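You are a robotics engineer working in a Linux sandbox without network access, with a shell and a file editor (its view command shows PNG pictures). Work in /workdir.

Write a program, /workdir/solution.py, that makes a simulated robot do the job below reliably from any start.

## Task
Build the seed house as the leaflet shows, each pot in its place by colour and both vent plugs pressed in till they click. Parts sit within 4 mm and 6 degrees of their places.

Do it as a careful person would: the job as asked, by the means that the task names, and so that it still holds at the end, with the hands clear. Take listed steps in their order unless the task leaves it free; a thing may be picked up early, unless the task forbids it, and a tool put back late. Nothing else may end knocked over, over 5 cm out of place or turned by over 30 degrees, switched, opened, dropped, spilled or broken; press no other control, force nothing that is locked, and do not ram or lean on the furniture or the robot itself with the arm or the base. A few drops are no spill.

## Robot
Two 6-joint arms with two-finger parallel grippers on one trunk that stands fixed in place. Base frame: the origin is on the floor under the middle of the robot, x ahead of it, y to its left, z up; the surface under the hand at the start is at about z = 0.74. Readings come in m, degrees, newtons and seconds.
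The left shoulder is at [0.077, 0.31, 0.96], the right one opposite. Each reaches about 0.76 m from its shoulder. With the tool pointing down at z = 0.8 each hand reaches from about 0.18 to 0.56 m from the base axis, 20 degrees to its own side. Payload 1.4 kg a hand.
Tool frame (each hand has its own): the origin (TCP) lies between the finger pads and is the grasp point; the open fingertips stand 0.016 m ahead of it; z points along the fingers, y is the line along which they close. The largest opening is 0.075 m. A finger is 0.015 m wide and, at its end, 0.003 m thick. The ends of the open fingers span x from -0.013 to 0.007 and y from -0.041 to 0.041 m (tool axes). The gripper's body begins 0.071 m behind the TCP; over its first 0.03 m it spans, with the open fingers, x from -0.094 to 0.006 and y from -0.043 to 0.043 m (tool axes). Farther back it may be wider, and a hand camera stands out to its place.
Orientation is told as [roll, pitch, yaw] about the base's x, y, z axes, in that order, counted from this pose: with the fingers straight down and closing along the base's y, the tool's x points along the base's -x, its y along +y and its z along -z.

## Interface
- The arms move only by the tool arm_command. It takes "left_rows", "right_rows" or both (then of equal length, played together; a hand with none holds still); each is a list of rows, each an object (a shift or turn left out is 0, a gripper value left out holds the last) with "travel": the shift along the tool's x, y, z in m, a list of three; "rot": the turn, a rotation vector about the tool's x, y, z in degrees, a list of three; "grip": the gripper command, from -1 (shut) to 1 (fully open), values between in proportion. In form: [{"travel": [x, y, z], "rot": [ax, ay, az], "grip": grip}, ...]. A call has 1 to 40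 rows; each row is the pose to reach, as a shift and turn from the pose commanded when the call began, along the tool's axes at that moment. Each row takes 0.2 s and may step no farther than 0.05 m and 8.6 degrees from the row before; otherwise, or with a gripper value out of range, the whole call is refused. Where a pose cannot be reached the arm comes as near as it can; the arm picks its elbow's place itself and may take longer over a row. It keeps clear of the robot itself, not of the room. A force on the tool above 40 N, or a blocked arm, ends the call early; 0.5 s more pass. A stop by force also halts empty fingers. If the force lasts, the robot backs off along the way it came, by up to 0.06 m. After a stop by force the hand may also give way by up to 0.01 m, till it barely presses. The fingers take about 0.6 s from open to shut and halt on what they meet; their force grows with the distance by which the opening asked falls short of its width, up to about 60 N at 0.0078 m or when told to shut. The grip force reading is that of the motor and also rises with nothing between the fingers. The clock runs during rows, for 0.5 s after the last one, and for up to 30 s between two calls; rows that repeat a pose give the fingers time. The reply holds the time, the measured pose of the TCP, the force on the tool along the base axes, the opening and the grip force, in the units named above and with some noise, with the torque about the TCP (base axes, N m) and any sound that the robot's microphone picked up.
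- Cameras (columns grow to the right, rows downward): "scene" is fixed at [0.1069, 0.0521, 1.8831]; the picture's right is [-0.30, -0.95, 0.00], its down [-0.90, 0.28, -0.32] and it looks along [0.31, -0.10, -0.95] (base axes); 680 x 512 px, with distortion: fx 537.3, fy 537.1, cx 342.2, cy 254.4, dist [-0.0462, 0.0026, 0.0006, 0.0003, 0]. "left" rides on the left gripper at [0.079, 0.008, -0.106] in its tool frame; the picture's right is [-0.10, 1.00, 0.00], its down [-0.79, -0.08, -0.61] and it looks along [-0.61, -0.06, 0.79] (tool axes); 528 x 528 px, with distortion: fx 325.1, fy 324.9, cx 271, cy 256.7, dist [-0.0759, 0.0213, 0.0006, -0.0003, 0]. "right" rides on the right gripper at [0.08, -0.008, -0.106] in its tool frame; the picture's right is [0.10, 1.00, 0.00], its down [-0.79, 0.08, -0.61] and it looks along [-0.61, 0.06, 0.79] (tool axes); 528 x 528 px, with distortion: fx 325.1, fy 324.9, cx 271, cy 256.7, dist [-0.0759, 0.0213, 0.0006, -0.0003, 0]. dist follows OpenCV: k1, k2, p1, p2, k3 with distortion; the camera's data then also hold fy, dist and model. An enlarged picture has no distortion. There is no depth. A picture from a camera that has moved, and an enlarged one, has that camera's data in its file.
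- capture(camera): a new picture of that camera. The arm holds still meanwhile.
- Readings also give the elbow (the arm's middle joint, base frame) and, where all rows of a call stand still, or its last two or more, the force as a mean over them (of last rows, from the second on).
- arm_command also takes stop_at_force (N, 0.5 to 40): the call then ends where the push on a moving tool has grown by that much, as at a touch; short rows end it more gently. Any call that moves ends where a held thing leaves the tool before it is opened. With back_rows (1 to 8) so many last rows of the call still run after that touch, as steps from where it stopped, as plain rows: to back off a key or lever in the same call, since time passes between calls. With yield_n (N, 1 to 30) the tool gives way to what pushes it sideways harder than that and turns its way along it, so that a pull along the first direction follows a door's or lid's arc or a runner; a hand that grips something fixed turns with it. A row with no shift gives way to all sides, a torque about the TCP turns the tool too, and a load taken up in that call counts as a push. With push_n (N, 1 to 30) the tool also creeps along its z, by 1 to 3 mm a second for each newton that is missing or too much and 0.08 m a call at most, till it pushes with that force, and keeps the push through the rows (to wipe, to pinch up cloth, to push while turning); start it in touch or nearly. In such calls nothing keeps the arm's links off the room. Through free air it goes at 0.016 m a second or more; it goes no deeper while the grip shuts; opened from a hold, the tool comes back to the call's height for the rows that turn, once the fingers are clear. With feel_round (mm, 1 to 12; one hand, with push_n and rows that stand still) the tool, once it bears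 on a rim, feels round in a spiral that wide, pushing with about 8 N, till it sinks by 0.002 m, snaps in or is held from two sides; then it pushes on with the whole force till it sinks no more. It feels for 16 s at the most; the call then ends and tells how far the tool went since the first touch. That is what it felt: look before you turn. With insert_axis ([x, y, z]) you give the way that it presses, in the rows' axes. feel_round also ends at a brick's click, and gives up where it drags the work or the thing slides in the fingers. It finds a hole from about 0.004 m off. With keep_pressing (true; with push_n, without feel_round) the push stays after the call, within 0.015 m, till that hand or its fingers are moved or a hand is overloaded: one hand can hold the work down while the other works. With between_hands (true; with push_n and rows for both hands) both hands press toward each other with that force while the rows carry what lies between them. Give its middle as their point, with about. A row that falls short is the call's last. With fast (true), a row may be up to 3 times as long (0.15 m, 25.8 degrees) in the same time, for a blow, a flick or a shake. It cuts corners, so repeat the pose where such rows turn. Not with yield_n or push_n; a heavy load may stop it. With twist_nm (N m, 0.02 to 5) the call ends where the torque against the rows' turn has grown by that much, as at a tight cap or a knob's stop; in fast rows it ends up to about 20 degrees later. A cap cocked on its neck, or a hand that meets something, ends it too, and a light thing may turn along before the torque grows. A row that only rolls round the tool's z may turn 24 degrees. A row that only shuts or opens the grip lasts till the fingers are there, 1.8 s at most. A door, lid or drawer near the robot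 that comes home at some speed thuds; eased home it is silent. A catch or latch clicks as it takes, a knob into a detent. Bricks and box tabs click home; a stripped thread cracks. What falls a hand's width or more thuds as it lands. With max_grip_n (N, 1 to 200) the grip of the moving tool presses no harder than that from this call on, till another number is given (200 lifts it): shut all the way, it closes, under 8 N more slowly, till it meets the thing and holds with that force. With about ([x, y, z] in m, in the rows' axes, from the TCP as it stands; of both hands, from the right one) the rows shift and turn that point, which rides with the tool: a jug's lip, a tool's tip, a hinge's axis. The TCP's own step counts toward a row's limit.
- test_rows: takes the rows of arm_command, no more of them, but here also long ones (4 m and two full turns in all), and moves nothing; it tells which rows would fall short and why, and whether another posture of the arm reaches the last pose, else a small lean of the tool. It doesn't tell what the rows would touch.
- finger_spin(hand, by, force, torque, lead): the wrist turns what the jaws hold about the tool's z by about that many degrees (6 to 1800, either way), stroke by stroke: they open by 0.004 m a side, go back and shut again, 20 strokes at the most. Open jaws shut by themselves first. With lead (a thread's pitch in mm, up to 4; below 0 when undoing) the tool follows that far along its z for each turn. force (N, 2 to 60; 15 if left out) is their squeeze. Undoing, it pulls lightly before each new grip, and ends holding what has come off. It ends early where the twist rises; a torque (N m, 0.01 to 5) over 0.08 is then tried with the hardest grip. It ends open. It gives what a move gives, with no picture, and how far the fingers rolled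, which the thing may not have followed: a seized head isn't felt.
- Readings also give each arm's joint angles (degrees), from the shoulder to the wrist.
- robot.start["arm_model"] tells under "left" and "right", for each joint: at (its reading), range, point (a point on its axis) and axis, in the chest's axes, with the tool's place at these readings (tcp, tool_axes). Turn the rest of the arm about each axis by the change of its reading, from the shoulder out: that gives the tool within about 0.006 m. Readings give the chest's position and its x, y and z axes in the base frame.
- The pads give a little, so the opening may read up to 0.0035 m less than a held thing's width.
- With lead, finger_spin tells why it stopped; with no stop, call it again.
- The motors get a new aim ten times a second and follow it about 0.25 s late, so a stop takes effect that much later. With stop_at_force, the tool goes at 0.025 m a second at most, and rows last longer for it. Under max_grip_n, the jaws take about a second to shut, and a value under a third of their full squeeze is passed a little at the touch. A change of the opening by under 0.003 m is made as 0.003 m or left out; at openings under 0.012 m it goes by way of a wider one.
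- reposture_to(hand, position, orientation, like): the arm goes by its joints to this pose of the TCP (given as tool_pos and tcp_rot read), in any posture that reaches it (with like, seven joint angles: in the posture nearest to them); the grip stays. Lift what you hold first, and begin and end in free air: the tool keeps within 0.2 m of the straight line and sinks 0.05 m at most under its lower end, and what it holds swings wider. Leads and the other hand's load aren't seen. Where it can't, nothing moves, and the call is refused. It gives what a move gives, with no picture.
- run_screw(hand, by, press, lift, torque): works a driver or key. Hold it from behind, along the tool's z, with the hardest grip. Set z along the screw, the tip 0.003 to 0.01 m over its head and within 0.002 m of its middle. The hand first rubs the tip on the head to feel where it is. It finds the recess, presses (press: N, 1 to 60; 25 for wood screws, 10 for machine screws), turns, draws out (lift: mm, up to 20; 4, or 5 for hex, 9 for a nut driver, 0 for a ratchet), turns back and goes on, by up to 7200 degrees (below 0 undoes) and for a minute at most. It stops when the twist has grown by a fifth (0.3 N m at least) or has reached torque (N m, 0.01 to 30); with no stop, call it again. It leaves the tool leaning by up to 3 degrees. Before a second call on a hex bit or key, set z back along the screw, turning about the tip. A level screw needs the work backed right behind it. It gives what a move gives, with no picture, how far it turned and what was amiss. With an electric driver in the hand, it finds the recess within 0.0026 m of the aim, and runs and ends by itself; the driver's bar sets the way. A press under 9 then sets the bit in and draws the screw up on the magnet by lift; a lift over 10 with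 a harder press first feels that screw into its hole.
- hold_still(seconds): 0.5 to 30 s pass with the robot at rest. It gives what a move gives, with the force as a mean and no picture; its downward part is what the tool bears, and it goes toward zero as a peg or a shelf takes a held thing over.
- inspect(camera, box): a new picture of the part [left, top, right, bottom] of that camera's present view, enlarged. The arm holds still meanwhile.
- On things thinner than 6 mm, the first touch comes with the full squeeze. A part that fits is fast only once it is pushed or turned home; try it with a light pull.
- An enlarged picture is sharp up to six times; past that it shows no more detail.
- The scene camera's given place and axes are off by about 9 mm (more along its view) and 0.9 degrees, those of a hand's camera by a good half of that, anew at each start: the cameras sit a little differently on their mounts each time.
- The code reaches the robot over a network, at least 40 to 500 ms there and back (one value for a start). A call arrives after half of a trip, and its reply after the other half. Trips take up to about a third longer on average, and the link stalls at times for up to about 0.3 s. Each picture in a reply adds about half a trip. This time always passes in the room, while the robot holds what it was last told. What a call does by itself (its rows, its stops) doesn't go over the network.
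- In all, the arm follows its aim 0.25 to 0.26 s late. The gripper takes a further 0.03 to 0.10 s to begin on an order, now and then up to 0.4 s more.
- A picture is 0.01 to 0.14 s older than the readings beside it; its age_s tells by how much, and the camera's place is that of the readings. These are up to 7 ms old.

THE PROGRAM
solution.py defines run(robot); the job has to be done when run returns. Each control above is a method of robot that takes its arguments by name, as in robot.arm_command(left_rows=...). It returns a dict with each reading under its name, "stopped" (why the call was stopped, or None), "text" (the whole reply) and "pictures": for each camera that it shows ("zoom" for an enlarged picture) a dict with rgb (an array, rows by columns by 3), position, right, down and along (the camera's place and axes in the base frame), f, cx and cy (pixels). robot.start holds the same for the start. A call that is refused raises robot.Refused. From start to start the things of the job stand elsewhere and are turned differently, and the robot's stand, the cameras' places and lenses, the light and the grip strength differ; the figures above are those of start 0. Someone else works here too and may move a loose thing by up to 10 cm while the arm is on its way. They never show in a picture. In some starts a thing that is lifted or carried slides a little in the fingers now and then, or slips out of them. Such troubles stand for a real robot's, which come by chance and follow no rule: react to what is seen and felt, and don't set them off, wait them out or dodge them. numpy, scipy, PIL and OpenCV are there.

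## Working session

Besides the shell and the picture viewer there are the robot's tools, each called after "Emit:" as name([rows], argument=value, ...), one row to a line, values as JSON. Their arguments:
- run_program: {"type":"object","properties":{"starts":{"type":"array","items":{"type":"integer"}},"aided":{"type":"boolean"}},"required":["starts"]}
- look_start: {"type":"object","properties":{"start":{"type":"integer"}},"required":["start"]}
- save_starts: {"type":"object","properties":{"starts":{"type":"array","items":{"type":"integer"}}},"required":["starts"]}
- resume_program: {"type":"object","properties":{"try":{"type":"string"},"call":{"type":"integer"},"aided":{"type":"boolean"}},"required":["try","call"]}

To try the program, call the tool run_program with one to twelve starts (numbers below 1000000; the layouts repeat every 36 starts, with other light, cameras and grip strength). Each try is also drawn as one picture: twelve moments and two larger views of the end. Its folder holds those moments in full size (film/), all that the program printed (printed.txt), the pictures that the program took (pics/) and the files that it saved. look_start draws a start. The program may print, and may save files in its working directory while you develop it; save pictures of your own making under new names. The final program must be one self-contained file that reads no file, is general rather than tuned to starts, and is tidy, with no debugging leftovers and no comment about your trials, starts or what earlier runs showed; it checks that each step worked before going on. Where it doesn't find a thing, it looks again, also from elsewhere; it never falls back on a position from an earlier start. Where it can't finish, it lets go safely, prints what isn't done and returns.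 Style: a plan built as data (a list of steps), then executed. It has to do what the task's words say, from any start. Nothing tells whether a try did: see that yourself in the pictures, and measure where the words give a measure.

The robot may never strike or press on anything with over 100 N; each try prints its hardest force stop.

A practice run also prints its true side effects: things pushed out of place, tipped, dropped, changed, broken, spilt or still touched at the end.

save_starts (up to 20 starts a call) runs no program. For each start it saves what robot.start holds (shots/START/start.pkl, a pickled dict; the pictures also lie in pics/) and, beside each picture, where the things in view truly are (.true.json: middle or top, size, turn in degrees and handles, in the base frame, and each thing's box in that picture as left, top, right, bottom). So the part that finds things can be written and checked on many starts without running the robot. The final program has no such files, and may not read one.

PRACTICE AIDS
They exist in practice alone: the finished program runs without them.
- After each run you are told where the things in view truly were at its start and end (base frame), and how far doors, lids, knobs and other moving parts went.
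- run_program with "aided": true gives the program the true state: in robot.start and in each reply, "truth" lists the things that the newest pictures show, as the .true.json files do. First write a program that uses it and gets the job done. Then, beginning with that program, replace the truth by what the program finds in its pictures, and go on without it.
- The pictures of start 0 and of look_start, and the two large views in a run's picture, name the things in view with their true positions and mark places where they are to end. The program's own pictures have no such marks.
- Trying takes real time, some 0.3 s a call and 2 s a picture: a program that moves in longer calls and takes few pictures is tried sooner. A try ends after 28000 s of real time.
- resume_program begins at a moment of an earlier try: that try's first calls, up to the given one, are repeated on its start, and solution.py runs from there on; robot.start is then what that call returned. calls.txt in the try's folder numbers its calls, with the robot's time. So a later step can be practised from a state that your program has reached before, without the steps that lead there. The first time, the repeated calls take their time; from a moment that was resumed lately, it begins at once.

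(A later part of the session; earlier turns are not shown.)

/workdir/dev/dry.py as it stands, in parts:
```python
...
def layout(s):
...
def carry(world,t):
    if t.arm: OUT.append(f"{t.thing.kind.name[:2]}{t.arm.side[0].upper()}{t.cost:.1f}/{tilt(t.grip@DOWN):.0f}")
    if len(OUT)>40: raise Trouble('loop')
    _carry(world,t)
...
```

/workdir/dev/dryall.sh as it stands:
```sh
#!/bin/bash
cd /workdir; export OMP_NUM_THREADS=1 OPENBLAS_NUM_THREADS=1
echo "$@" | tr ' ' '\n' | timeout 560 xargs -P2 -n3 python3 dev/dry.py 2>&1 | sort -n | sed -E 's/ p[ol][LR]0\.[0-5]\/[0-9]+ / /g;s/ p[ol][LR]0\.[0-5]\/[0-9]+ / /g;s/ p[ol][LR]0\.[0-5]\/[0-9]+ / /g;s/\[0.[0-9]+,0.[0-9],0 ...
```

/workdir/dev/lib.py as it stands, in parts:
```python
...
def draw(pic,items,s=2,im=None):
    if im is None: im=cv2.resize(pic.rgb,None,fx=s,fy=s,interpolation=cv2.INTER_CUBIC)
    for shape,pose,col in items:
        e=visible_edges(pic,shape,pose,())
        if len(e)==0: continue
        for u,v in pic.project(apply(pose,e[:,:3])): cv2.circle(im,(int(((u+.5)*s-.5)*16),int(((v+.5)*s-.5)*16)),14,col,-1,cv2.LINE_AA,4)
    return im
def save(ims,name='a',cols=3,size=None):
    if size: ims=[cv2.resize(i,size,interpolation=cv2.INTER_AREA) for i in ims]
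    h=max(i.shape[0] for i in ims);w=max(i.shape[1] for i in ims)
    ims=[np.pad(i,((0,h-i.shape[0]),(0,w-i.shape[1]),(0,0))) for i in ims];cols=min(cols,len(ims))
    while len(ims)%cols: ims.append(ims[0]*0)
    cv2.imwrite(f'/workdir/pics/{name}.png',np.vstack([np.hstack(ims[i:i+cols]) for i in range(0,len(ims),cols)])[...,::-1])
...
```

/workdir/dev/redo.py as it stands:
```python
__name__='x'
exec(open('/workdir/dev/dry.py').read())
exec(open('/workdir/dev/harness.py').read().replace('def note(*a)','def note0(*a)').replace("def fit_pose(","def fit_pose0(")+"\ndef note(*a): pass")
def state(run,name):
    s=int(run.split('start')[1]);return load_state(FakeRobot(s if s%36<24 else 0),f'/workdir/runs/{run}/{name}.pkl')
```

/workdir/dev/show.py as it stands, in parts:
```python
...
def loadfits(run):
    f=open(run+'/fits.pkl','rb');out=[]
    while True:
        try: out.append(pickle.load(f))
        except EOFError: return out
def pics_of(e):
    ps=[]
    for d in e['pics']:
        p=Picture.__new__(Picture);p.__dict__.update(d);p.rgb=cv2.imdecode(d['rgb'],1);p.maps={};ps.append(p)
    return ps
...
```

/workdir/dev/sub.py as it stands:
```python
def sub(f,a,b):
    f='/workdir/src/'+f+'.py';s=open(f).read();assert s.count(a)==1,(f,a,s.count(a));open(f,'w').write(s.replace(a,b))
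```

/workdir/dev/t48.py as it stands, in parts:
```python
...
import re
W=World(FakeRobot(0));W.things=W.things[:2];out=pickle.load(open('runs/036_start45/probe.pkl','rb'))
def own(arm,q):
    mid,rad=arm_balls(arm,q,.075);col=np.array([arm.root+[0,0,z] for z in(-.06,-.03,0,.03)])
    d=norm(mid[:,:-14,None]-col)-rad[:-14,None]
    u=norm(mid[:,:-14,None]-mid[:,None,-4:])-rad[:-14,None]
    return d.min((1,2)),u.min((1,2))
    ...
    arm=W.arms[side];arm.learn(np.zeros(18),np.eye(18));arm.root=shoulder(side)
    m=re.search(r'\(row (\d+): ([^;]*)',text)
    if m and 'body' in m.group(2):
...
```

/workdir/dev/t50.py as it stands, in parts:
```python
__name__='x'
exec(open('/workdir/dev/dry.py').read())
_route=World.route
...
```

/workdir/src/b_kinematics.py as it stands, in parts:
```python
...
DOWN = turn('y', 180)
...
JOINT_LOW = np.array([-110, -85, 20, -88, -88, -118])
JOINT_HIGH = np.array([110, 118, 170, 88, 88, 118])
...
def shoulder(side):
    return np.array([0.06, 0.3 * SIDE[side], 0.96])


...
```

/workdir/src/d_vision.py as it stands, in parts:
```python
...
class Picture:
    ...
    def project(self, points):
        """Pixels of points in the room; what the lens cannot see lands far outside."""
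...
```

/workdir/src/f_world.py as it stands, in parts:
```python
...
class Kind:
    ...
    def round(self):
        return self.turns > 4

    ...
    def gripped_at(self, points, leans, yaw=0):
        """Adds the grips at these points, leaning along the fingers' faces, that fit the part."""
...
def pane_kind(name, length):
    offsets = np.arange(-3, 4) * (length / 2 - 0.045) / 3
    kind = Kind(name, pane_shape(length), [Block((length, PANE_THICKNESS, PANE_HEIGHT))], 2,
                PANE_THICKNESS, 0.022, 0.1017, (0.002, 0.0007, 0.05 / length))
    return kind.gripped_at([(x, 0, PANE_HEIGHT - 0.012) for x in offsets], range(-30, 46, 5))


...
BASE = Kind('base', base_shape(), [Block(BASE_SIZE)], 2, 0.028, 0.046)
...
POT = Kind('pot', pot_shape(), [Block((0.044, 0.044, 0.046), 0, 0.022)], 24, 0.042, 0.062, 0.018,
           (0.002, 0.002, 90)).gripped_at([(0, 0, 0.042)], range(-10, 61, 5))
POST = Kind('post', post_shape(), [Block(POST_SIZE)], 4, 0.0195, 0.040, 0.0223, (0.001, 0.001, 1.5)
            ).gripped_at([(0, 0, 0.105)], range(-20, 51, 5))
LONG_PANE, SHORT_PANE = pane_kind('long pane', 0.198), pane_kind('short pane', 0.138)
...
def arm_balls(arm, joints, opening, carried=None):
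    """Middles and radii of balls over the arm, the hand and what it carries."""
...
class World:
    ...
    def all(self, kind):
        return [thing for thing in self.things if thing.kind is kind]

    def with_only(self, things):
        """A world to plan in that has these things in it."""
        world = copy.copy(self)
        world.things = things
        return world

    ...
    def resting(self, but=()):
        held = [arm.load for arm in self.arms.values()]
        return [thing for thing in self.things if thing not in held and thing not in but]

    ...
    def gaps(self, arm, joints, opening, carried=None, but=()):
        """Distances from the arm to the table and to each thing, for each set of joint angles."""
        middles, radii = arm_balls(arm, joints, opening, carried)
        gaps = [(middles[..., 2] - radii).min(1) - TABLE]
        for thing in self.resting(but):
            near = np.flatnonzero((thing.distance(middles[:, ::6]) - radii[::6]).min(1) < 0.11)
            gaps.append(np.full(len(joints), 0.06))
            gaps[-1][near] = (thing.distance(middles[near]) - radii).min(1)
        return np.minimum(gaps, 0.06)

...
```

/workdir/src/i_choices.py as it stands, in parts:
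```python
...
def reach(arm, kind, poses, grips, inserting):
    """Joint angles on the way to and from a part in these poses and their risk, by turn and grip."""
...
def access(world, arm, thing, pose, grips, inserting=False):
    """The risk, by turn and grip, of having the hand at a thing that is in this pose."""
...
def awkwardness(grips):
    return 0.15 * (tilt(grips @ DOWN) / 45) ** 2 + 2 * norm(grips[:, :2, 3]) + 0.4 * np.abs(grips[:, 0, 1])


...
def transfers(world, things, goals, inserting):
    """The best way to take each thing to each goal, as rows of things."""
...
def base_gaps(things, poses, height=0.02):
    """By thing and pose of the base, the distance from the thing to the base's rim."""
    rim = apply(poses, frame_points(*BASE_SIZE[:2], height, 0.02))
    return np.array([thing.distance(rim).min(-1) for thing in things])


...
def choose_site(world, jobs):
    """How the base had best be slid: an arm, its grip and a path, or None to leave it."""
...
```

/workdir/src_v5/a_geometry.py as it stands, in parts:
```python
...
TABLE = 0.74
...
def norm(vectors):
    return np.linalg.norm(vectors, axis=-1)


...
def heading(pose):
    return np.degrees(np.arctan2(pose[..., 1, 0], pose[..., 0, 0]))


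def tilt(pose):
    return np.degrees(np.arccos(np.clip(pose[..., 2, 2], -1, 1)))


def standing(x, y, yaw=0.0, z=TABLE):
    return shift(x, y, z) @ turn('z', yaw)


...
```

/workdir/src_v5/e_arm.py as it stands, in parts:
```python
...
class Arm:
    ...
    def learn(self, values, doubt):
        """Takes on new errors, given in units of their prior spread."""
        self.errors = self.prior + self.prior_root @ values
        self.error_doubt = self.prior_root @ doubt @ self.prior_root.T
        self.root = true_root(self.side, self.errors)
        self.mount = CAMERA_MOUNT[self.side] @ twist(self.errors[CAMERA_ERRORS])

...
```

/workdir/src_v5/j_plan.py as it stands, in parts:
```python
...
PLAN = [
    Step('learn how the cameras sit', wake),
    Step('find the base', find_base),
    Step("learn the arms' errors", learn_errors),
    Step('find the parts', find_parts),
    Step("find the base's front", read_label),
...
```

```bash
cd /workdir && python3 - <<'E'
exec(open('/workdir/dev/t48.py').read().split('free=[]')[0].replace('036_start45','037_start25'))
n=0
for side,path,text,a,b,g in out:
    arm=W.arms[side];arm.learn(np.zeros(18),np.eye(18));arm.root=shoulder(side)
    m=re.search(r'\(row (\d+): ([^;]*)',text)
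    o=(np.array(own(arm,path[-6:])).min(1)*1e3).round()
    if not m or (g>-.003): print(side[0],a,b*10-40,'gap %.0f'%(g*1e3),path[-1].round().astype(int).tolist(),o,m.group(0)[1:40] if m else 'OK')
E
python3 -c "
import cv2
a=cv2.imread('/workdir/runs/037_start25/pics/000_left.png');b=cv2.imread('/workdir/runs/037_start25/pics/000_scene.png');cv2.imwrite('/workdir/pics/a.png',cv2.hconcat([a[:512],b]))"
```

```text
l 0 -40 gap 11 [-2, 42, 122, 56, -1, -2] [130.  99.] OK
l 0 -30 gap 12 [-2, 32, 130, 48, -1, -2] [105.  89.] OK
l 0 -20 gap 11 [-3, 22, 138, 39, -1, -3] [80. 68.] OK
l 0 -10 gap 4 [-3, 12, 147, 31, -1, -3] [57. 44.] row 30: the arm would meet the robot's 
l 1 -40 gap 3 [5, 41, 123, 55, -6, -7] [129. 100.] OK
l 1 -30 gap 4 [5, 32, 131, 47, -5, -9] [105.  90.] OK
l 1 -20 gap 6 [4, 22, 139, 39, -4, -11] [82. 70.] OK
l 1 -10 gap 4 [2, 12, 148, 31, -2, -13] [62. 49.] row 30: the arm would meet the robot's 
l 2 -40 gap -4 [13, 40, 126, 53, -11, -13] [127. 101.] OK
l 2 -30 gap -3 [12, 30, 133, 45, -9, -16] [106.  92.] OK
l 2 -20 gap -1 [10, 21, 141, 37, -7, -19] [87. 76.] OK
l 2 -10 gap 1 [7, 10, 149, 30, -4, -22] [72. 59.] OK
l 3 -40 gap -9 [21, 38, 129, 50, -15, -19] [124. 102.] OK
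l 21 -40 gap -9 [-25, 40, 127, 52, 13, 15] [126. 102.] OK
l 22 -40 gap -4 [-18, 41, 124, 54, 8, 10] [128. 100.] OK
l 22 -30 gap -3 [-17, 31, 132, 46, 7, 12] [105.  91.] OK
l 22 -20 gap -1 [-15, 21, 140, 38, 5, 14] [84. 72.] OK
l 22 -10 gap 1 [-13, 11, 148, 30, 3, 16] [65. 52.] OK
l 23 -40 gap 3 [-10, 42, 122, 56, 3, 4] [130.  99.] OK
l 23 -30 gap 4 [-10, 32, 130, 47, 3, 5] [105.  90.] OK
l 23 -20 gap 6 [-9, 22, 139, 39, 2, 6] [81. 68.] OK
l 23 -10 gap 4 [-8, 12, 147, 31, 1, 7] [59. 45.] row 31: the arm would meet the robot's 
```

View /workdir/pics/a.png

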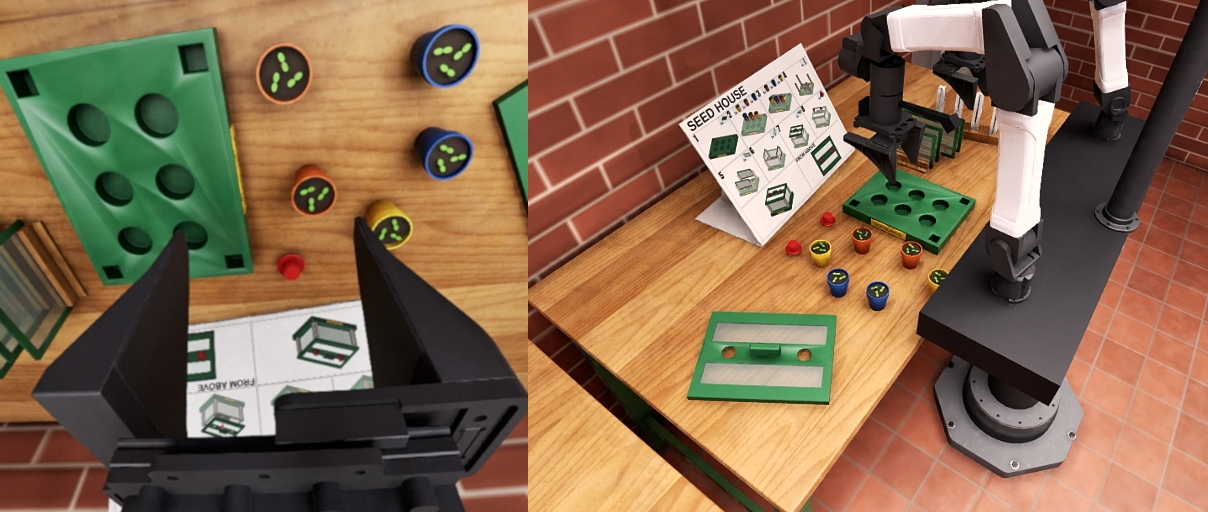

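```bash
cd /workdir && python3 - <<'E'
exec(open('/workdir/dev/sub.py').read())
sub('f_world','''        """Distances from the arm to the table and to each thing, for each set of joint angles."""
        middles, radii = arm_balls(arm, joints, opening, carried)
        gaps = [(middles[..., 2] - radii).min(1) - TABLE]
''','''        """By joint angles, the arm's distances to the table, its own upper part and each thing."""
        middles, radii = arm_balls(arm, joints, opening, carried)
        hand = np.flatnonzero(radii[:-14])
        folded = norm(middles[:, hand, None] - middles[:, None, -4:]) - radii[hand, None] - 0.058
        gaps = [(middles[..., 2] - radii).min(1) - TABLE, folded.min((1, 2))]
''')
sub('f_world',"gripped_at([(0, 0, 0.042)], range(-10, 61, 5))","gripped_at([(0, 0, 0.042)], range(-30, 61, 5))")
sub('i_choices','''    return 0.15 * (tilt(grips @ DOWN) / 45) ** 2 + 2 * norm(grips[:, :2, 3]) + 0.4 * np.abs(grips[:, 0, 1])
''','''    """A cost for grips that lean, lie off the middle, run across or bring the camera low."""
    return (0.15 * (tilt(grips @ DOWN) / 45) ** 2 + 2 * norm(grips[:, :2, 3])
            + 0.4 * np.abs(grips[:, 0, 1]) + 2 * np.maximum(-0.2 - grips[:, 2, 0], 0))
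''')
s=open('dev/dry.py').read().replace("{tilt(t.grip@DOWN):.0f}","{tilt(t.grip@DOWN)*np.sign(t.grip[2,0]+1e-9):.0f}");open('dev/dry.py','w').write(s)
E
cat > dev/t51.py <<'E'
__name__='x'
exec(open('/workdir/dev/dry.py').read())
print(POT.grips[:,2,0].round(2))
W=layout(15);jobs=[(s.kind,[p for _,p in s.places]) for s in PLAN if s.places and not s.kind.round]
_cs=choose_slide;_sc=site_cost;_r=rough_site_costs
def choose_slide(w,g,f): r=_cs(w,g,f);print('slide',g[:2,3],heading(g).round(),r[0]);return r
def site_cost(w,s,j): r=_sc(w,s,j);print('site',s[:2,3],heading(s).round(),r);return r
def rough_site_costs(w,s,j): r=_r(w,s,j);print(len(s),np.sort(r)[:9],s[np.argsort(r)[:3],:2,3]);return r
choose_site(W,jobs)
E
python3 dev/t51.py | head -30
```

```text
[ 0.5   0.42  0.34  0.26  0.17  0.09 -0.   -0.09 -0.17 -0.26 -0.34 -0.42 -0.5  -0.57 -0.64 -0.71 -0.77 -0.82 -0.87]
1498 [ 6.306 11.082 11.548    inf    inf    inf    inf    inf    inf] [[0.395 0.02 ]
 [0.395 0.04 ]
 [0.395 0.04 ]]
site [0.537 0.059] 175.0 inf
slide [0.395 0.02 ] 0.0 0.23307641357320058
site [0.395 0.02 ] 0.0 6.335695855241984
```

```bash
cd /workdir && python3 - <<'E'
exec(open('/workdir/dev/sub.py').read())
sub('i_choices','''    """A cost for grips that lean, lie off the middle, run across or bring the camera low."""
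    return (0.15 * (tilt(grips @ DOWN) / 45) ** 2 + 2 * norm(grips[:, :2, 3])
            + 0.4 * np.abs(grips[:, 0, 1]) + 2 * np.maximum(-0.2 - grips[:, 2, 0], 0))
''','''    """A cost for grips that lean, lie off the middle or run across."""
    return (0.15 * (tilt(grips @ DOWN) / 45) ** 2 + 2 * norm(grips[:, :2, 3])
            + 0.4 * np.abs(grips[:, 0, 1]))
''')
s=open('dev/dry.py').read().replace("np.sign(t.grip[2,0]+1e-9)","np.sign(1e-9-t.grip[2,0])");open('dev/dry.py','w').write(s)
E
cat > dev/t51.py <<'E'
__name__='x'
exec(open('/workdir/dev/dry.py').read())
W=layout(15);jobs=[(s.kind,[p for _,p in s.places]) for s in PLAN if s.places and not s.kind.round]
print(W.table);fixed=[t for t in W.resting([W.base]) if not t.kind.round];w=W.with_only(fixed)
for x,y,h in ((.395,.02,0),(.41,.02,0),(.427,.03,0),(.38,.02,0),(.38,.06,20),(.395,.06,20),(.395,.06,90),(.41,.08,90)):
    site=standing(x,y,h);row=[]
    for k,places in jobs:
        row.append([round(float(transfers(w,W.all(k),(site@p)[None],True).ravel()[np.argmin([o.cost for o in transfers(w,W.all(k),(site@p)[None],True).ravel()])].cost),1) for p in places])
    print(x,y,h,row,base_gaps(fixed,site[None]).min().round(3))
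E
python3 dev/t51.py | head -30; python3 -c "
import pickle;print(pickle.load(open('/workdir/runs/034_start51/s57.pkl','rb'))['table'])"
```

```text
(array([ 0.312, -0.399]), array([0.73 , 0.669]))
0.395 0.02 0 [[0.0, 0.2, 0.0, 0.0], [0.1, 0.2], [0.1, 1.2], [0.5]] 0.014
0.41 0.02 0 [[0.0, 0.2, 0.0, 0.1], [0.1, 0.3], [0.1, inf], [0.5]] 0.014
0.427 0.03 0 [[0.0, 0.3, 0.0, 0.1], [0.1, 0.3], [0.1, inf], [0.5]] 0.023
0.38 0.02 0 [[0.0, 0.2, 0.0, 0.0], [0.1, 0.2], [0.0, 0.4], [0.5]] 0.013
0.38 0.06 20 [[0.0, 0.2, 0.0, 0.1], [0.1, 0.2], [0.1, inf], [0.5]] 0.075
0.395 0.06 20 [[0.0, 0.2, 0.0, 0.1], [0.1, 0.2], [0.1, inf], [0.5]] 0.07
0.395 0.06 90 [[0.0, 0.1, 0.0, 0.3], [0.3, 0.1], [0.1, inf], [0.5]] 0.022
0.41 0.08 90 [[0.0, 0.1, 0.0, inf], [0.8, 0.1], [0.1, inf], [0.5]] 0.042
(array([ 0.312     , -0.39731445]), array([0.73244739, 0.66785287]))
```

Emit:
look_start(start=15)

```text
time_s: 0.0
left_tool_pos: [0.2625, 0.4657, 0.9628]
left_tcp_rot: [1.0, 0.6, 0.2]
left_force: [0.5, -0.2, 0.0]
left_wrist_torque: [-0.01, 0.03, 0.03]
left_grip_width: 0.0751
left_grip_force: 0.1
left_joint angles: [-33.3, 5.5, 0.0, 102.8, 71.6, 91.1, -33.1]
left_elbow: [0.0981, 0.3248, 1.223]
right_tool_pos: [0.3502, -0.1856, 0.9645]
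right_tcp_rot: [1.0, -1.0, 0.2]
right_force: [0.3, -0.9, 0.8]
right_wrist_torque: [0.02, -0.03, -0.01]
right_grip_width: 0.0751
right_grip_force: 0.0
right_joint angles: [18.6, 16.7, 0.0, 88.7, 73.3, 89.4, 18.4]
right_elbow: [0.1511, -0.2689, 1.2131]
chest position: [-0.0001, -0.0001, 0.9599]
chest axes: [[1.0, 0.0, 0.0], [0.0, 1.0, 0.0], [0.0, 0.0, 1.0]]
pictures: runs/038_start15/pics/000_scene.png, runs/038_start15/pics/000_right.png, runs/038_start15/pics/000_left.png
```

View /workdir/runs/038_start15/pics/000_scene.png

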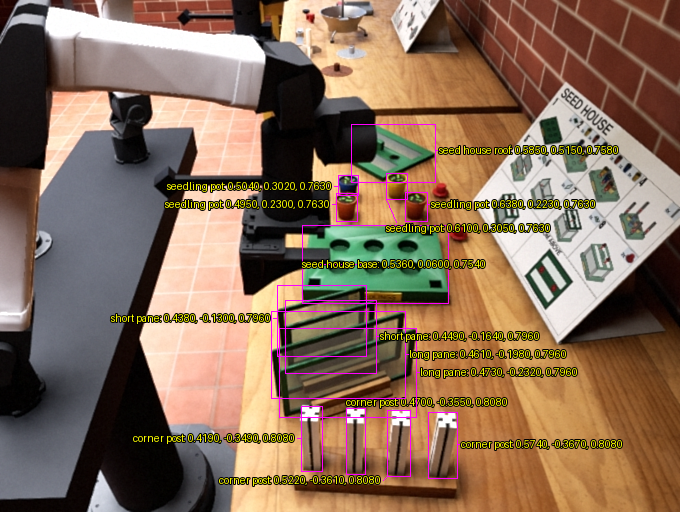

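```bash
cd /workdir && cat > dev/t51.py <<'E'
__name__='x'
exec(open('/workdir/dev/dry.py').read())
W=layout(15);fixed=[t for t in W.resting([W.base]) if not t.kind.round];w=W.with_only(fixed);arm=W.arms['right'];k=SHORT_PANE
take_=np.min([access(w,arm,t,t.pose,k.grips).min(0) for t in W.all(k)],0)
print(len(k.grips),[(int(g[0,3]*1e3),int(-np.degrees(np.arcsin(g[2,0])))) for g in k.grips[np.isfinite(take_)]][-24:])
for x in (.395,.41,.427):
    seat=standing(x+.105,.02,90,.768);j,c=reach(arm,k,seat,k.grips,True)
    sp=np.minimum(j-JOINT_LOW,JOINT_HIGH-j).min(0);m=np.minimum(sp.min(-1)-3,j[2,...,2]-42)
    for i in np.argsort(-m.ravel())[:4]:
        a,b=np.unravel_index(i,m.shape);g=k.grips[b];print(x,int(g[0,3]*1e3),int(-np.degrees(np.arcsin(g[2,0]))),j[0,a,b].round(),j[2,a,b].round(),c[a,b].round(1),take_[b].round(1))
E
python3 dev/t51.py
```

```text
111 [(8, 35), (8, 40), (8, 45), (16, -4), (16, 0), (16, 5), (16, 10), (16, 15), (16, 20), (16, 25), (16, 30), (16, 35), (16, 40), (16, 45), (24, 0), (24, 5), (24, 10), (24, 15), (24, 20), (24, 25), (24, 30), (24, 35), (24, 40), (24, 45)]
0.395 -24 45 [ 25.  48.  70.  39.  40. -56.] [ 25.  48.  42.  66.  40. -56.] 1.0 0.1
0.395 24 -29 [ 22.  50.  72.  46.  28. 115.] [ 22.  46.  50.  71.  28. 115.] 1.1 inf
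0.395 24 -24 [ 23.  51.  68.  51.  23. 115.] [ 23.  49.  42.  78.  23. 115.] 2.3 inf
0.395 16 -29 [ 23.  50.  71.  46.  27. 116.] [ 23.  47.  49.  71.  27. 116.] 4.0 inf
0.41 24 -29 [ 21.  53.  65.  49.  28. 114.] [ 21.  52.  40.  76.  28. 114.] 3.6 inf
0.41 16 -29 [ 22.  54.  64.  50.  28. 115.] [ 22.  53.  38.  77.  28. 115.] 5.5 inf
0.41 8 -29 [ 23.  55.  63.  50.  27. 116.] [ 23.  55.  35.  78.  27. 116.] 11.0 inf
0.41 0 -29 [ 24.  55.  62.  50.  27. 117.] [ 24.  56.  32.  79.  27. 117.] inf inf
0.427 24 -29 [ 20.  58.  57.  54.  28. 113.] [ 20.  66.  13.  89.  28. 113.] inf inf
0.427 16 -29 [ 21.  59.  55.  54.  28. 114.] [ 21.  66.  12.  89.  28. 114.] inf inf
0.427 8 -29 [ 22.  60.  54.  54.  28. 115.] [ 22.  66.  10.  88.  28. 115.] inf inf
0.427 0 -29 [ 23.  60.  52.  55.  27. 116.] [ 23.  66.   9.  88.  27. 116.] inf inf
```

```bash
cd /workdir && python3 - <<'E'
exec(open('/workdir/dev/sub.py').read())
sub('f_world',"offsets = np.arange(-3, 4) * (length / 2 - 0.045) / 3","offsets = np.linspace(-1, 1, 9) * (length / 2 - 0.025)")
sub('f_world',"for x in offsets], range(-30, 46, 5))","for x in offsets], range(-30, 56, 5))")
E
python3 dev/t51.py; dev/dryall.sh 15 25 5 12 19 32
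```

```text
159 [(33, 0), (33, 5), (33, 10), (33, 15), (33, 20), (33, 25), (33, 30), (33, 35), (33, 40), (33, 45), (33, 50), (33, 55), (44, 0), (44, 5), (44, 10), (44, 15), (44, 20), (44, 25), (44, 30), (44, 35), (44, 40), (44, 45), (44, 50), (44, 55)]
0.395 -44 55 [ 21.  45.  81.  28.  50. -57.] [ 21.  39.  61.  52.  50. -57.] 0.0 0.1
0.395 -33 55 [ 22.  45.  80.  27.  49. -55.] [ 22.  40.  60.  52.  49. -55.] 0.0 0.2
0.395 -22 55 [ 23.  46.  79.  26.  49. -53.] [ 23.  41.  59.  51.  49. -53.] 0.0 0.2
0.395 -11 55 [ 24.  47.  78.  25.  48. -52.] [ 24.  42.  58.  50.  48. -52.] 0.0 0.1
0.41 -44 55 [ 20.  48.  75.  31.  50. -58.] [ 20.  44.  53.  57.  50. -58.] 0.1 0.1
0.41 -33 55 [ 21.  48.  74.  30.  50. -56.] [ 21.  45.  52.  56.  50. -56.] 0.1 0.2
0.41 -22 55 [ 22.  49.  73.  30.  49. -54.] [ 22.  46.  51.  55.  49. -54.] 0.1 0.2
0.41 -11 55 [ 24.  50.  71.  29.  49. -53.] [ 24.  47.  49.  54.  49. -53.] 0.2 0.1
0.427 -44 55 [ 19.  52.  67.  36.  51. -59.] [ 19.  51.  42.  62.  51. -59.] 1.3 0.1
0.427 -33 55 [ 21.  53.  66.  35.  50. -57.] [ 21.  52.  40.  62.  50. -57.] 2.6 0.2
0.427 -22 55 [ 22.  53.  65.  34.  50. -55.] [ 22.  53.  38.  61.  50. -55.] 4.1 0.2
0.427 -11 55 [ 23.  54.  63.  33.  49. -54.] [ 23.  54.  35.  61.  49. -54.] 6.0 0.1
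5 BASER(0.47,0.00,90)>(0.35,-0.04,0) t23 poR0.0/10 loR0.1/25 loR0.0/15 shR0.2/35 shR0.0/15 roL0.1/20 t31
12 t9 poL0.2/-5 poL0.3/-20 loR0.2/35 loR0.0/15 shR0.0/15 shL0.2/40 roL0.1/15fr0.88 t17
15 BASEL(0.54,0.06,175)>(0.41,0.02,180) t9 poR0.1/25 loR0.1/20 loR0.3/45 shR0.1/20 shR0.5/55 roL0.5/25 t17
19 poL0.0/-5>T BASEL(0.44,0.16,9)>(0.32,0.14,-0) t10 poR0.1/25 loR0.1/30 loL0.1/20 shL0.1/25 shL0.1/10 roL0.5/25 t18
25 BASEL(0.37,0.11,-179)>(0.37,0.06,-150) t15 poL0.3/-25 loR0.1/35 loR0.1/20 shL0.1/25 shR0.1/20 roL0.1/10 t23
32 BASEL(0.46,0.10,-89)>(0.31,-0.04,-90) t18 poL0.1/-5 loR0.1/20 loR0.0/15 shR0.1/25 shR0.0/15 roL0.1/15fr0.88 t26
```

```bash
cd /workdir && python3 - <<'E'
import re,glob
for f in sorted(glob.glob('runs/034_*/trace.txt')):
    out=[];cur=None
    for l in open(f):
        if 'TAKE' in l: cur=[l.split()[2][:2]+l.split()[3][:2].replace('le','').replace('ri',''),0,0];out.append(cur)
        if ' obs ' in l: cur[1]+=1
        if ' dip ' in l: cur[2]+=1
    print(f[14:16],*[f'{a}{b}/{c}' for a,b,c in out if c!=1 and b])
E
awk '/TAKE short pane/{n++} n==2' runs/034_start37/trace.txt | grep -v " fit \|STATE" | head -48 | cut -c1-125
```

```text
37 lopa10/3 lopa8/3 shpa28/9
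43 po11/4 lopa7/2 shpa15/6 ro13/5
45 yepo5/2 orpo3/0 po6/2 shpa23/7
47 po32/10 po6/2 po25/12 po10/4 lopa16/5 shpa8/3 ro5/2
51 po10/3 po14/4 shpa9/3
55 po6/2 po6/2 lopa17/6 shpa11/4 ro5/2
56 po9/2 po7/2 ro5/2
58 po17/5
60 po10/3 shpa9/3 ro5/2
63 po6/2 ro13/5
65 po6/2 po13/5 po8/3 po6/2 lopa6/2 shpa6/2
67 yepo5/2 blpo11/5 po19/3 po11/3 po19/3 pl7/2
 419 TAKE short pane left cost 0.18 lean 40 [ 0.46 -0.12] -> [0.34 0.16 0.77]
 424   closed 0.0022 off [-1.8  0.  -0.6  0.   0.1  0.1]
 430    obs [-1.9 -1.4 21.5  0.1  0.1 -0.6] new [ 0.2 -2.4  1.4] miss [-3.4  2.4 -1.4] 
 437    obs [ 0.7 -2.3  7.3 -1.1 -0.9 -0.4] new [-0.3 -0.9  0.1] miss [-0.5 -1.7 -1.1] 
 442    obs [ 1.4 -1.1  7.6 -0.9 -1.1  0.1] new [ 0.1 -0.3  0.4] miss [-0.2  0.1  0.3] 
 443    dip [-1.0, 0.3, 0.9]
 446    obs [-2.8  0.  -8.5  0.8  1.7 -0.2] new [-0.   0.3  0.1] miss [-0.2 -2.  -0.7] 
 451    obs [ 0.4  0.7  5.5 -0.8 -1.   0.5] new [ 0.2  0.3 -0.1] miss [-0.5  2.2  1.3] 
 457    obs [ 1.  -1.2  6.1 -1.1 -1.2  0.2] new [ 0.   0.2 -0.3] miss [-0.3 -0.4  0.6] 
 458    dip [-0.4, 0.3, 1.4]
 461    obs [-2.3  0.2 -8.4  0.4  1.1 -0.3] new [-0.1 -0.  -0.3] miss [-0.  -1.7 -0.7] 
 467    obs [ 1.  -0.1  6.2 -0.5 -0.8  0.5] new [-0.1 -0.2  0.3] miss [-0.3  1.3  1.4] 
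 474    obs [ 0.6 -0.3  5.6 -0.5 -0.8  0.2] new [ 0.1  0.5 -0.6] miss [-0.4  0.8  0.6] 
 475    dip [0.2, 0.8, -0.4]
 478    obs [-2.9  0.2 -8.3  1.1  1.6 -0.2] new [ 0.1 -0.1  0.7] miss [-0.3 -1.8 -0.6] 
 483    obs [ 1.3 -0.4  5.  -0.9 -1.1  0.2] new [-0.2 -0.7 -0. ] miss [0.  0.6 0.6] 
 484    dip [-0.9, -0.4, 0.7]
 487    obs [-2.3  0.  -9.1  0.7  1.1 -0.3] new [0.2 0.  0.1] miss [ 0.1 -2.2 -0.7] 
 492    obs [-0.   1.8  5.2 -0.7 -0.5  0.5] new [ 0.   0.3 -0.2] miss [-0.7  3.7  1.3] 
 498    obs [ 1.1 -0.6  7.2 -1.2 -0.9  0.1] new [-0.   0.4 -0.3] miss [-0.3  0.7  0.2] 
 499    dip [-3.3, 2.4, -2.1]
 502    obs [-2.7  0.1 -9.6  0.5  1.9 -0.3] new [ 0.3  0.1 -0.2] miss [-0.1 -2.1 -0.8] 
 507    obs [ 0.6  0.6  5.7 -0.6 -1.2  0.3] new [-0.2 -0.1  0. ] miss [-0.4  2.1  0.9] 
 515    obs [ 1.5 -0.3  7.3 -0.7 -1.3  0.3] new [ 0.2  0.5 -0.3] miss [-0.1  1.1  0.8] 
 516    dip [-1.6, 0.5, 0.4]
 519    obs [ -2.6   0.1 -10.3   1.2   1.6  -0.3] new [-0.2 -0.3  0. ] miss [ 0.1 -2.4 -0.7] 
 524    obs [ 0.9  1.3  7.2 -1.  -1.2  0.7] new [0.  0.1 0.2] miss [-0.5  3.4  2. ] 
 531    obs [-0.  -1.5  7.  -1.2 -1.  -0.1] new [-0.2 -0.4 -0. ] miss [-0.9 -0.6 -0.3] 
 532    dip [-1.8, 2.6, -0.3]
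 535    obs [-2.8  0.3 -7.7  0.5  1.4 -0.2] new [0.1 0.2 0. ] miss [-0.4 -1.4 -0.6] 
 543    obs [-0.1 -0.7  6.9 -0.5 -1.3  0.2] new [-0.1 -0.1 -0.2] miss [-0.9  0.5  0.4] 
 544    dip [-0.9, 0.8, 0.6]
 547    obs [-2.9  0.2 -8.1  1.2  1.2 -0.2] new [ 0.  -0.1  0.1] miss [-0.4 -1.7 -0.6] 
 552    obs [ 0.3  0.8  5.5 -0.7 -0.9  0.4] new [-0.2 -0.1  0.1] miss [-0.6  2.4  1.1] 
 561    obs [ 0.2 -0.3  6.5 -0.9 -1.   0.3] new [ 0.3  0.2 -0. ] miss [-0.7  1.   0.8] 
 562   TROUBLE the short pane does not go in
 570    obs [-2.8  0.3 15.8  0.8  1.3 -0.8] new [-2.  -0.5 -0.4] miss [-3.3  3.9 -1.9] 
 576    obs [ 1.2 -1.1  7.6 -0.7 -1.4  0.3] new [ 1.2 -0.9  0.5] miss [-0.3  0.2  0.9] 
 577    dip [-1.5, -0.7, 0.9]
 580    obs [-2.1 -0.2 -7.1  0.9  1.1 -0.7] new [-0.9  0.2 -0. ] miss [-0.1 -2.1 -2. ] IN
 581    home True [ 1.  -3.4  1.1 -0.4 -0.  -0. ]
 581   let go [-0.8, -1.4, 6.2] [ 0.4  0.9  1.2 -1.   0.7 -0.1]
 584   SEATED short pane [ 0.5 -0.2  0.1 -0.4  0.1  1. ]
 584 STEP put the roof on cpu 115
 584 TAKE roof left cost 0.05 lean 10 [0.44 0.5 ] -> [0.34 0.06 0.86]
 589   closed 0.0137 off [-1.   0.   3.   0.   0.2 -0.1]
 595    obs [-3.8  4.5 15.8  1.  -1.  -0.4] new [-3.5  2.1 -0. ] miss [-1.4  7.2 -1.2] 
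 600    obs [-0.3 -0.7  5.7 -1.   0.7 -0. ] new [ 0.2 -0.3 -0.3] miss [ 0.6  0.4 -0.1] 
```

```bash
cd /workdir && cat > dev/seg.py <<'E'
import sys,re
run,kind,least=sys.argv[1],sys.argv[2],int(sys.argv[3])
segs=[];
for l in open(f'/workdir/runs/{run}/trace.txt'):
    if 'TAKE' in l: segs.append([])
    if segs: segs[-1].append(l.rstrip())
for s in segs:
    if kind in s[0] and sum(' dip ' in l for l in s)>=least:
        print(s[0]);prev=''
        for i,l in enumerate(s):
            if ' dip ' in l:
                f=lambda t:re.sub(r'\s+',' ',re.search(r'obs (\[.*?\])',t).group(1))
                a=[t for t in s[:i] if ' obs ' in t][-1];b=[t for t in s[i:] if ' obs ' in t]
                print(l.split()[0],f(a),re.sub(r'\s+',' ',a.split('miss')[1]),'>',f(b[0]) if b else '','IN' if b and 'IN' in b[0] else '',l.split('dip')[1])
            if 'home' in l or 'TROUBLE' in l or 'SEATED' in l: print(re.sub(r'\s+',' ',l))
E
for a in "034_start43 pane 5" "034_start45 pane 5" "034_start47 pane 5" "034_start55 pane 4" "034_start47 post 6"; do python3 dev/seg.py $a; done
```

```text
 475 TAKE short pane right cost 0.49 lean 10 [ 0.44 -0.24] -> [ 0.42 -0.16  0.77]
496 [ 1.2 0.6 5.6 0.6 -0.6 -0. ]  [-0. 0.2 -0.1] > [ 1.4 -0.1 -0.6 0.3 -0. -0.2]   [-4.1, -1.9, 1.4]
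508 [ 2.6 0.3 6. 0.6 -1. -0.3]  [ 0.7 -0.4 -0.8] > [-0.5 -1.7 -8.8 -0.3 1.1 -0.1]   [-0.5, 0.2, 1.4]
525 [ 0.3 1.5 7.2 -0.5 -2.5 0. ]  [-0.6 1.2 0.1] > [-3.8 1.5 -6.5 -1.4 -0.6 -0.3]   [-1.5, -0.9, 0.7]
539 [ 1.5 0.3 7.8 0.4 -1.2 -0.3]  [-0.1 -0.6 -0.9] > [ 2. -0.3 2. -0.4 -1.3 -0.4]   [-8.0, -3.2, 2.0]
549 [ 3.4 0.5 7.7 0.6 -1.2 0.3]  [ 0.9 -0.2 0.7] > [ 3.6 0.2 1.8 0.4 -0.8 0.2]   [-1.9, -1.5, 2.8]
558 [ 2.9 1.1 7.9 0.5 -1.3 0.1]  [0.6 0.6 0.3] > [-1.4 0.5 -9. -0.4 1.2 -0.1] IN  [-3.9, -1.3, -1.5]
 562 home True [-1.5 3.8 1.4 0.5 0.1 -0.4]
 565 SEATED short pane [ 0.4 0.8 3.6 -0.2 -0.3 1.2]
 367 TAKE short pane right cost 0.03 lean 15 [ 0.52 -0.12] -> [ 0.31 -0.13  0.77]
389 [ 1.7 1.4 6.8 0.6 -1.4 0. ]  [0. 0.4 0.1] > [ 0. 1.3 -8.1 -0.6 0.9 -0.2]   [-1.2, -1.7, 0.6]
402 [ 1.7 0. 6. 0.6 -1.2 0.2]  [ 0.1 -1.3 0.4] > [ 1. -2.5 -7.1 -1. 0.6 -0.2]   [-0.3, 0.3, 1.4]
417 [ 2.1 0.2 6. 1. -1.3 0. ]  [ 0.3 -1. 0. ] > [ 1. -3.1 -7.6 -0.8 0.3 -0. ]   [-0.5, -0.3, 0.5]
432 [ 1.5 0.9 7.2 0.4 -1.1 0.3]  [-0.1 -0.4 0.8] > [-1. 1.1 -8.3 -1. 1.2 -0.2]   [1.3, 0.5, 1.5]
448 [ 3.2 1.3 7.9 1.1 -1.9 -0. ]  [ 0.6 0.1 -0. ] > [ 3.4 -0.5 -9.1 -0.5 0.5 1.1]   [-2.2, -1.7, -0.7]
466 [ 0.4 0.8 5.2 0.4 -1.1 -0.2]  [-0.5 -0.1 -0.4] > [-1.4 -0.5 -8.1 -0.9 1.2 -1.6]   [1.0, -0.6, 1.3]
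486 [ 1.4 1.1 5.8 0.8 -1.1 -0.1]  [-0. 0.3 -0.3] > [-0.8 1. -9.7 -0.6 1. -0.1] IN  [-1.5, -0.2, 0.6]
 490 home True [ 0.8 4.2 4. 0.3 -0. 0. ]
 493 SEATED short pane [0. 0.7 0.3 1.4 0.2 0.2]
 522 TAKE long pane right cost 0.07 lean 25 [ 0.45 -0.2 ] -> [0.3  0.1  0.77]
540 [ 0.5 -1.5 9.7 -1. -0.7 -0. ]  [-0.5 -0.6 -0.1] > [-1.7 0.7 -7. 0.4 1.3 -0.2]   [-2.0, -3.8, -2.7]
560 [-0.1 -0.5 5.5 -1.2 -1.6 0.1]  [-0.5 0.2 0.3] > [-1.6 1.2 -7. -0.4 -0.1 0.1]   [-1.7, -3.8, -0.7]
569 [ 0.5 -0.1 7. -0.4 -0.7 -0.1]  [-0.3 1. -0.4] > [ -1.4 0.7 -11.4 0.8 1.4 -0.2]   [-2.1, -2.3, -2.0]
586 [-0.4 -0.1 4.6 -0.7 -0.8 -0.2]  [-0.6 0.6 -0.6] > [-1. 0.8 -4.8 -0.1 0.2 -0.2] IN  [-4.2, -5.2, -1.3]
 590 home False [ 0.6 0.5 12. -0.3 -0.4 0.1]
622 [ 0.1 -0.7 5.4 -0.8 -1.3 0. ]  [-0.4 -0.2 0. ] > [-0.9 0.5 -6.4 -0. -0. -0. ] IN  [-0.6, -0.4, 0.3]
 626 home True [ 1. -0.6 1.4 -0.2 -0.3 -0.1]
 629 SEATED long pane [-0.5 0.7 3.5 -0.4 1.1 -0.4]
 328 TAKE long pane left cost 0.07 lean 15 [ 0.37 -0.08] -> [0.32 0.21 0.77]
345 [ 2. -0.3 6.8 -0.4 -1.1 -0.1]  [-0.1 0.6 -0.3] > [ -2.6 0.3 -10.4 0.9 2.3 -0.1]   [-6.6, 1.0, -3.4]
361 [ 1.3 -1.2 6.4 -0.8 -1.5 -0.1]  [-0.4 -0.8 -0.4] > [ -3. 0.4 -10.7 0.4 2. -0.1]   [-1.3, 0.8, -0.8]
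377 [ 1.7 -0.4 6. -0.5 -1.5 0.1]  [-0.1 0.4 0.3] > [-2.7 0.3 -9.7 0.6 1.9 -0.2]   [-5.3, 2.7, -2.3]
389 [ 1. -0.2 6. -0.4 -1.2 0.2]  [-0.4 0.7 0.9] > [-3.2 0.1 -9.8 0.9 2.1 -0.2]   [-2.7, 1.1, -2.1]
405 [ 2. -1.4 6.4 -1.2 -1.6 -0. ]  [-0. -1. -0.1] > [-2.4 0.4 -9.3 0. 1.8 -0.1]   [-4.1, 1.3, -2.1]
421 [ 2.7 -0.4 6.2 -0.2 -1.7 -0. ]  [ 0.4 0.5 -0.1] > [-1.8 0.3 -7.9 0.8 1.2 -0.2] IN  [-2.0, 0.9, -1.1]
 425 home True [-0.9 -0.9 2.1 -0.3 0.4 -0.3]
 428 SEATED long pane [-0.2 0.5 1.3 0.3 0.3 0.2]
 458 TAKE short pane left cost 0.04 lean 10 [ 0.35 -0.01] -> [0.22 0.14 0.77]
475 [ 0.7 2.1 6.8 1.6 -1.3 0.3]  [-0.7 0.4 0.7] > [-1. -1.8 -7.8 -1.2 1.6 -0.2]   [-1.7, 1.3, 0.0]
491 [ 0.5 2.3 7.5 1.5 -1.6 -0.1]  [-0.9 0.4 -0.2] > [-1.3 2. 2.8 0.1 0.5 0.4]   [-2.6, 1.2, 7.2]
501 [ 1. 1. 5.2 1.1 -1.4 -0.3]  [-0.3 -0.6 -0.7] > [-2.3 -2.2 -8.7 -1.6 1.5 -1.2]   [-1.0, 1.4, -0.8]
517 [ 2.9 1.9 6.5 1.9 -2.2 0.1]  [0.5 0.2 0.2] > [-1.8 -0.6 -8.2 -0.9 0.7 -0.2] IN  [-0.2, 1.7, -0.3]
 521 home True [ 1.5 0.9 1.8 -0.1 -0. -0. ]
 524 SEATED short pane [-0.9 -1.6 4.5 0.5 0.8 0.5]
 526 SEATED short pane [ 0.2 -0.8 -1.2 -0.4 -0.6 0.4]
 178 TAKE post right cost 0.08 lean 15 [ 0.49 -0.28] -> [ 0.45 -0.01  0.75]
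195 [-2.9 -1.1 7.5 -0.5 1.1 -0.4]  [-0.5 0.7 -0.3] > [-1.6 -0.6 -1.9 0. 0.6 -0.4]   [-6.9, -5.9, 1.0]
206 [-0.4 -0.9 4.8 -1. 1.2 0.2]  [1.2 0.3 0.1] > [-1.2 0.2 -1.6 -0.5 0.7 0. ]   [-1.3, 0.1, 1.1]
216 [-0.3 -1.8 3.6 -0.4 -0.3 0.2]  [ 0.9 -0.9 0.1] > [-1. -0.2 -2.4 0.1 -0.5 0.1]   [-5.6, -4.1, 0.4]
237 [-1.5 -1.5 5.7 -0.8 0.5 -0.5]  [ 0.3 -0.2 -0.3] > [-1.1 -0.8 -1.9 -0.3 0.5 -0.4]   [-8.1, -6.9, 0.7]
242 [-1.2 -1.8 7.2 -0.6 0.7 0.1]  [ 1.1 -0.1 0.1] > [-0.4 0. -2.1 0.2 -0.4 0. ]   [-1.6, -0.7, 2.9]
256 [-2.4 -1.8 5.9 -0.8 1. -0.2]  [-0.5 -0.3 -0.1] > [-0.7 0.2 -2.5 -0.3 -0.1 -0.1]   [-0.8, -0.7, 3.2]
272 [-1.5 -1.5 5. -0.7 1.4 0. ]  [ 0.1 -0.3 0. ] > [-0.8 -0.7 -2.6 -0. 0.5 -0. ] IN  [-5.2, -4.4, 2.7]
 274 home False [-0.6 -1. 18.3 -0.5 0.6 0.5]
292 [-1. -1.6 5.7 -0.9 1.8 0.1]  [ 0.9 -0.2 0. ] > [-3. -2. -0.4 -0.7 1.6 -0.1]   [-4.3, -5.0, 3.0]
 298 TROUBLE the post does not go in
307 [-2. 1. 5.3 0.9 1.3 -1. ]  [ 0.2 -0.8 -0.7] > [ 0.3 -0. -0.4 0.4 0.7 -0.8]   [-2.7, -3.8, 2.7]
318 [-2.4 2.2 6.6 1.2 0.7 -0.3]  [ 0.4 0. -0.2] > [ 0.5 -0.2 -3.5 0.4 -0.2 0.1] IN  [1.3, -0.2, 1.5]
 320 home True [ 0.6 0.2 1.8 0.4 -0.3 0.1]
 323 SEATED post [ 0.1 0. 0.8 -0.1 0.6 -0.3]
 368 TAKE post right cost 0.09 lean 15 [ 0.39 -0.27] -> [ 0.45 -0.01  0.75]
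389 [-1.3 0.6 5.3 1.9 1.2 0.1]  [ 0. -1.1 0.1] > [-1.2 -0.3 -1.3 1.2 1.4 0.3]   [-1.7, -1.5, 1.4]
394 [-0.9 2.2 7.7 0.9 -0. -0.4]  [ 1. -0.3 -0.2] > [ 0.1 0.2 -1.4 -0. 0.3 -0.3]   [-3.9, -3.1, 1.5]
400 [-1.5 1.6 7.7 1.2 -0.4 0.1]  [ 0.4 -1. 0.1] > [-0.4 0. -0.9 0.4 -0.5 0.2]   [-1.6, -1.3, 2.4]
406 [-1.2 0.4 4.4 0.8 -0.2 0.6]  [-0.1 -1.1 0.4] > [-0.9 -0.8 -0.4 0.3 -0.3 0.7]   [-2.4, -2.3, 2.2]
413 [-0.9 0.5 4.3 1.1 -0.1 0.5]  [ 0.2 -1. 0.4] > [-0.8 -0.1 -1.4 0.5 -0.1 0.7]   [-5.6, -5.4, 1.8]
422 [-0.6 1.4 4.5 1.1 1. 0.2]  [ 0.5 -0.1 0.1] > [ 0.2 -0.6 -0.6 0.3 1.1 0.3]   [-7.1, -5.3, 0.5]
432 [-1.2 0.8 5.6 1. 1. -0. ]  [ 0.1 -1. -0. ] > [-0.9 -0.4 -0.4 0.2 0.8 0.1]   [-5.3, -3.6, 2.0]
440 [-1.2 1.6 6. 1.2 0.3 -0.2]  [ 0.3 -0.3 -0.1] > [-0.1 -0.8 0. 0.3 0.5 -0.1]   [-5.7, -4.5, 0.9]
445 [-2.1 1.1 5.5 0.9 0.6 0.2]  [-0.8 -0.7 0.1] > [-1. -0.8 -0.2 0.3 0.5 0.2]   [-1.1, -1.4, 2.5]
450 [-1.8 2. 6.5 1.2 0.8 -0.3]  [-0.2 -0.2 -0.2] > [-0.3 -0.2 -0.2 0.5 0.6 -0.3]   [2.8, 1.4, 4.4]
470 [-1.9 1.2 5.2 1.6 1.5 0.8]  [-0.6 -0.6 0.5] > [-1. -0.2 0.1 0.9 1.2 0.9]   [2.0, 0.9, 3.5]
478 [-2.1 2.5 6.7 0.9 0.5 0.1]  [-0.5 0.3 0. ] > [ 0.3 0.2 -2.7 0.1 0.1 -0.1] IN  [5.3, 3.2, 2.2]
 480 home True [ 0.2 0.6 1.2 0.1 0. -0.1]
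 483 SEATED post [-0.1 0.1 0.5 -0.2 0.4 0.5]
```

```bash
cd /workdir && grep " fit " runs/034_start47/trace.txt | awk '$1==208||$1==197||$1==244||$1==239||$1==434||$1==447||$1==452||$1==479||$1==451||$1==446||$1==433||$1==207||$1==243'
```

```text
 207       fit post 0.85 167 [-0.2  0.   1.1  0.   0.1  0. ] #124
 207       fit base 0.7 57 [ 0.2 -3.3 -0.6 -0.1 -0.   0.4] #125
 243       fit post 0.83 166 [-0.3  0.   0.7  0.1 -0.1  0. ] #140
 243       fit base 0.64 59 [ 0.7 -2.9 -0.7 -0.1 -0.1  0.4] #141
 433       fit post 0.8 172 [-0.5 -0.1  0.1 -0.   0.2  0. ] #229
 433       fit base 0.74 126 [-0.5 -2.8 -1.5  0.2  0.1  0.2] #230
 446       fit post 0.78 175 [-0.3  0.   0.2 -0.   0.3 -0.1] #237
 446       fit base 0.7 127 [-0.9 -3.  -1.5  0.2  0.2  0.3] #238
 451       fit post 0.82 172 [-0.5 -0.1  0.1 -0.   0.3  0.1] #241
 451       fit base 0.75 118 [-1.2 -3.  -1.4  0.2  0.2  0.3] #242
 479       fit post 0.82 172 [-0.4 -0.1  0.  -0.   0.2  0. ] #249
 479       fit base 0.75 114 [-1.6 -3.7 -1.1  0.2  0.2  0.4] #250
```

```bash
cd /workdir && cat > dev/t52.py <<'E'
exec(open('/workdir/dev/show.py').read().split("if __name__")[0])
F=loadfits('runs/034_start47');ims=[]
for i in (124,140,229,241,249):
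    e,b=F[i],F[i+1];p=pics_of(e)[0];c=p.project(e['fit'][:3,3])
    im=draw(p,[(POST.shape,e['fit'],(255,0,255)),(BASE.shape,b['fit'],(255,255,0))],8);raw=draw(p,[],8)
    if i in(124,229): ims.append(draw(p,[(BASE.shape,b['fit'],(255,255,0))],1)[:400,64:464])
    for j in (im,raw): ims.append(cv2.getRectSubPix(j,(400,400),tuple((c+[0,3])*8)))
save(ims,'a',4)
E
python3 dev/t52.py
```

```text
(no output)
```

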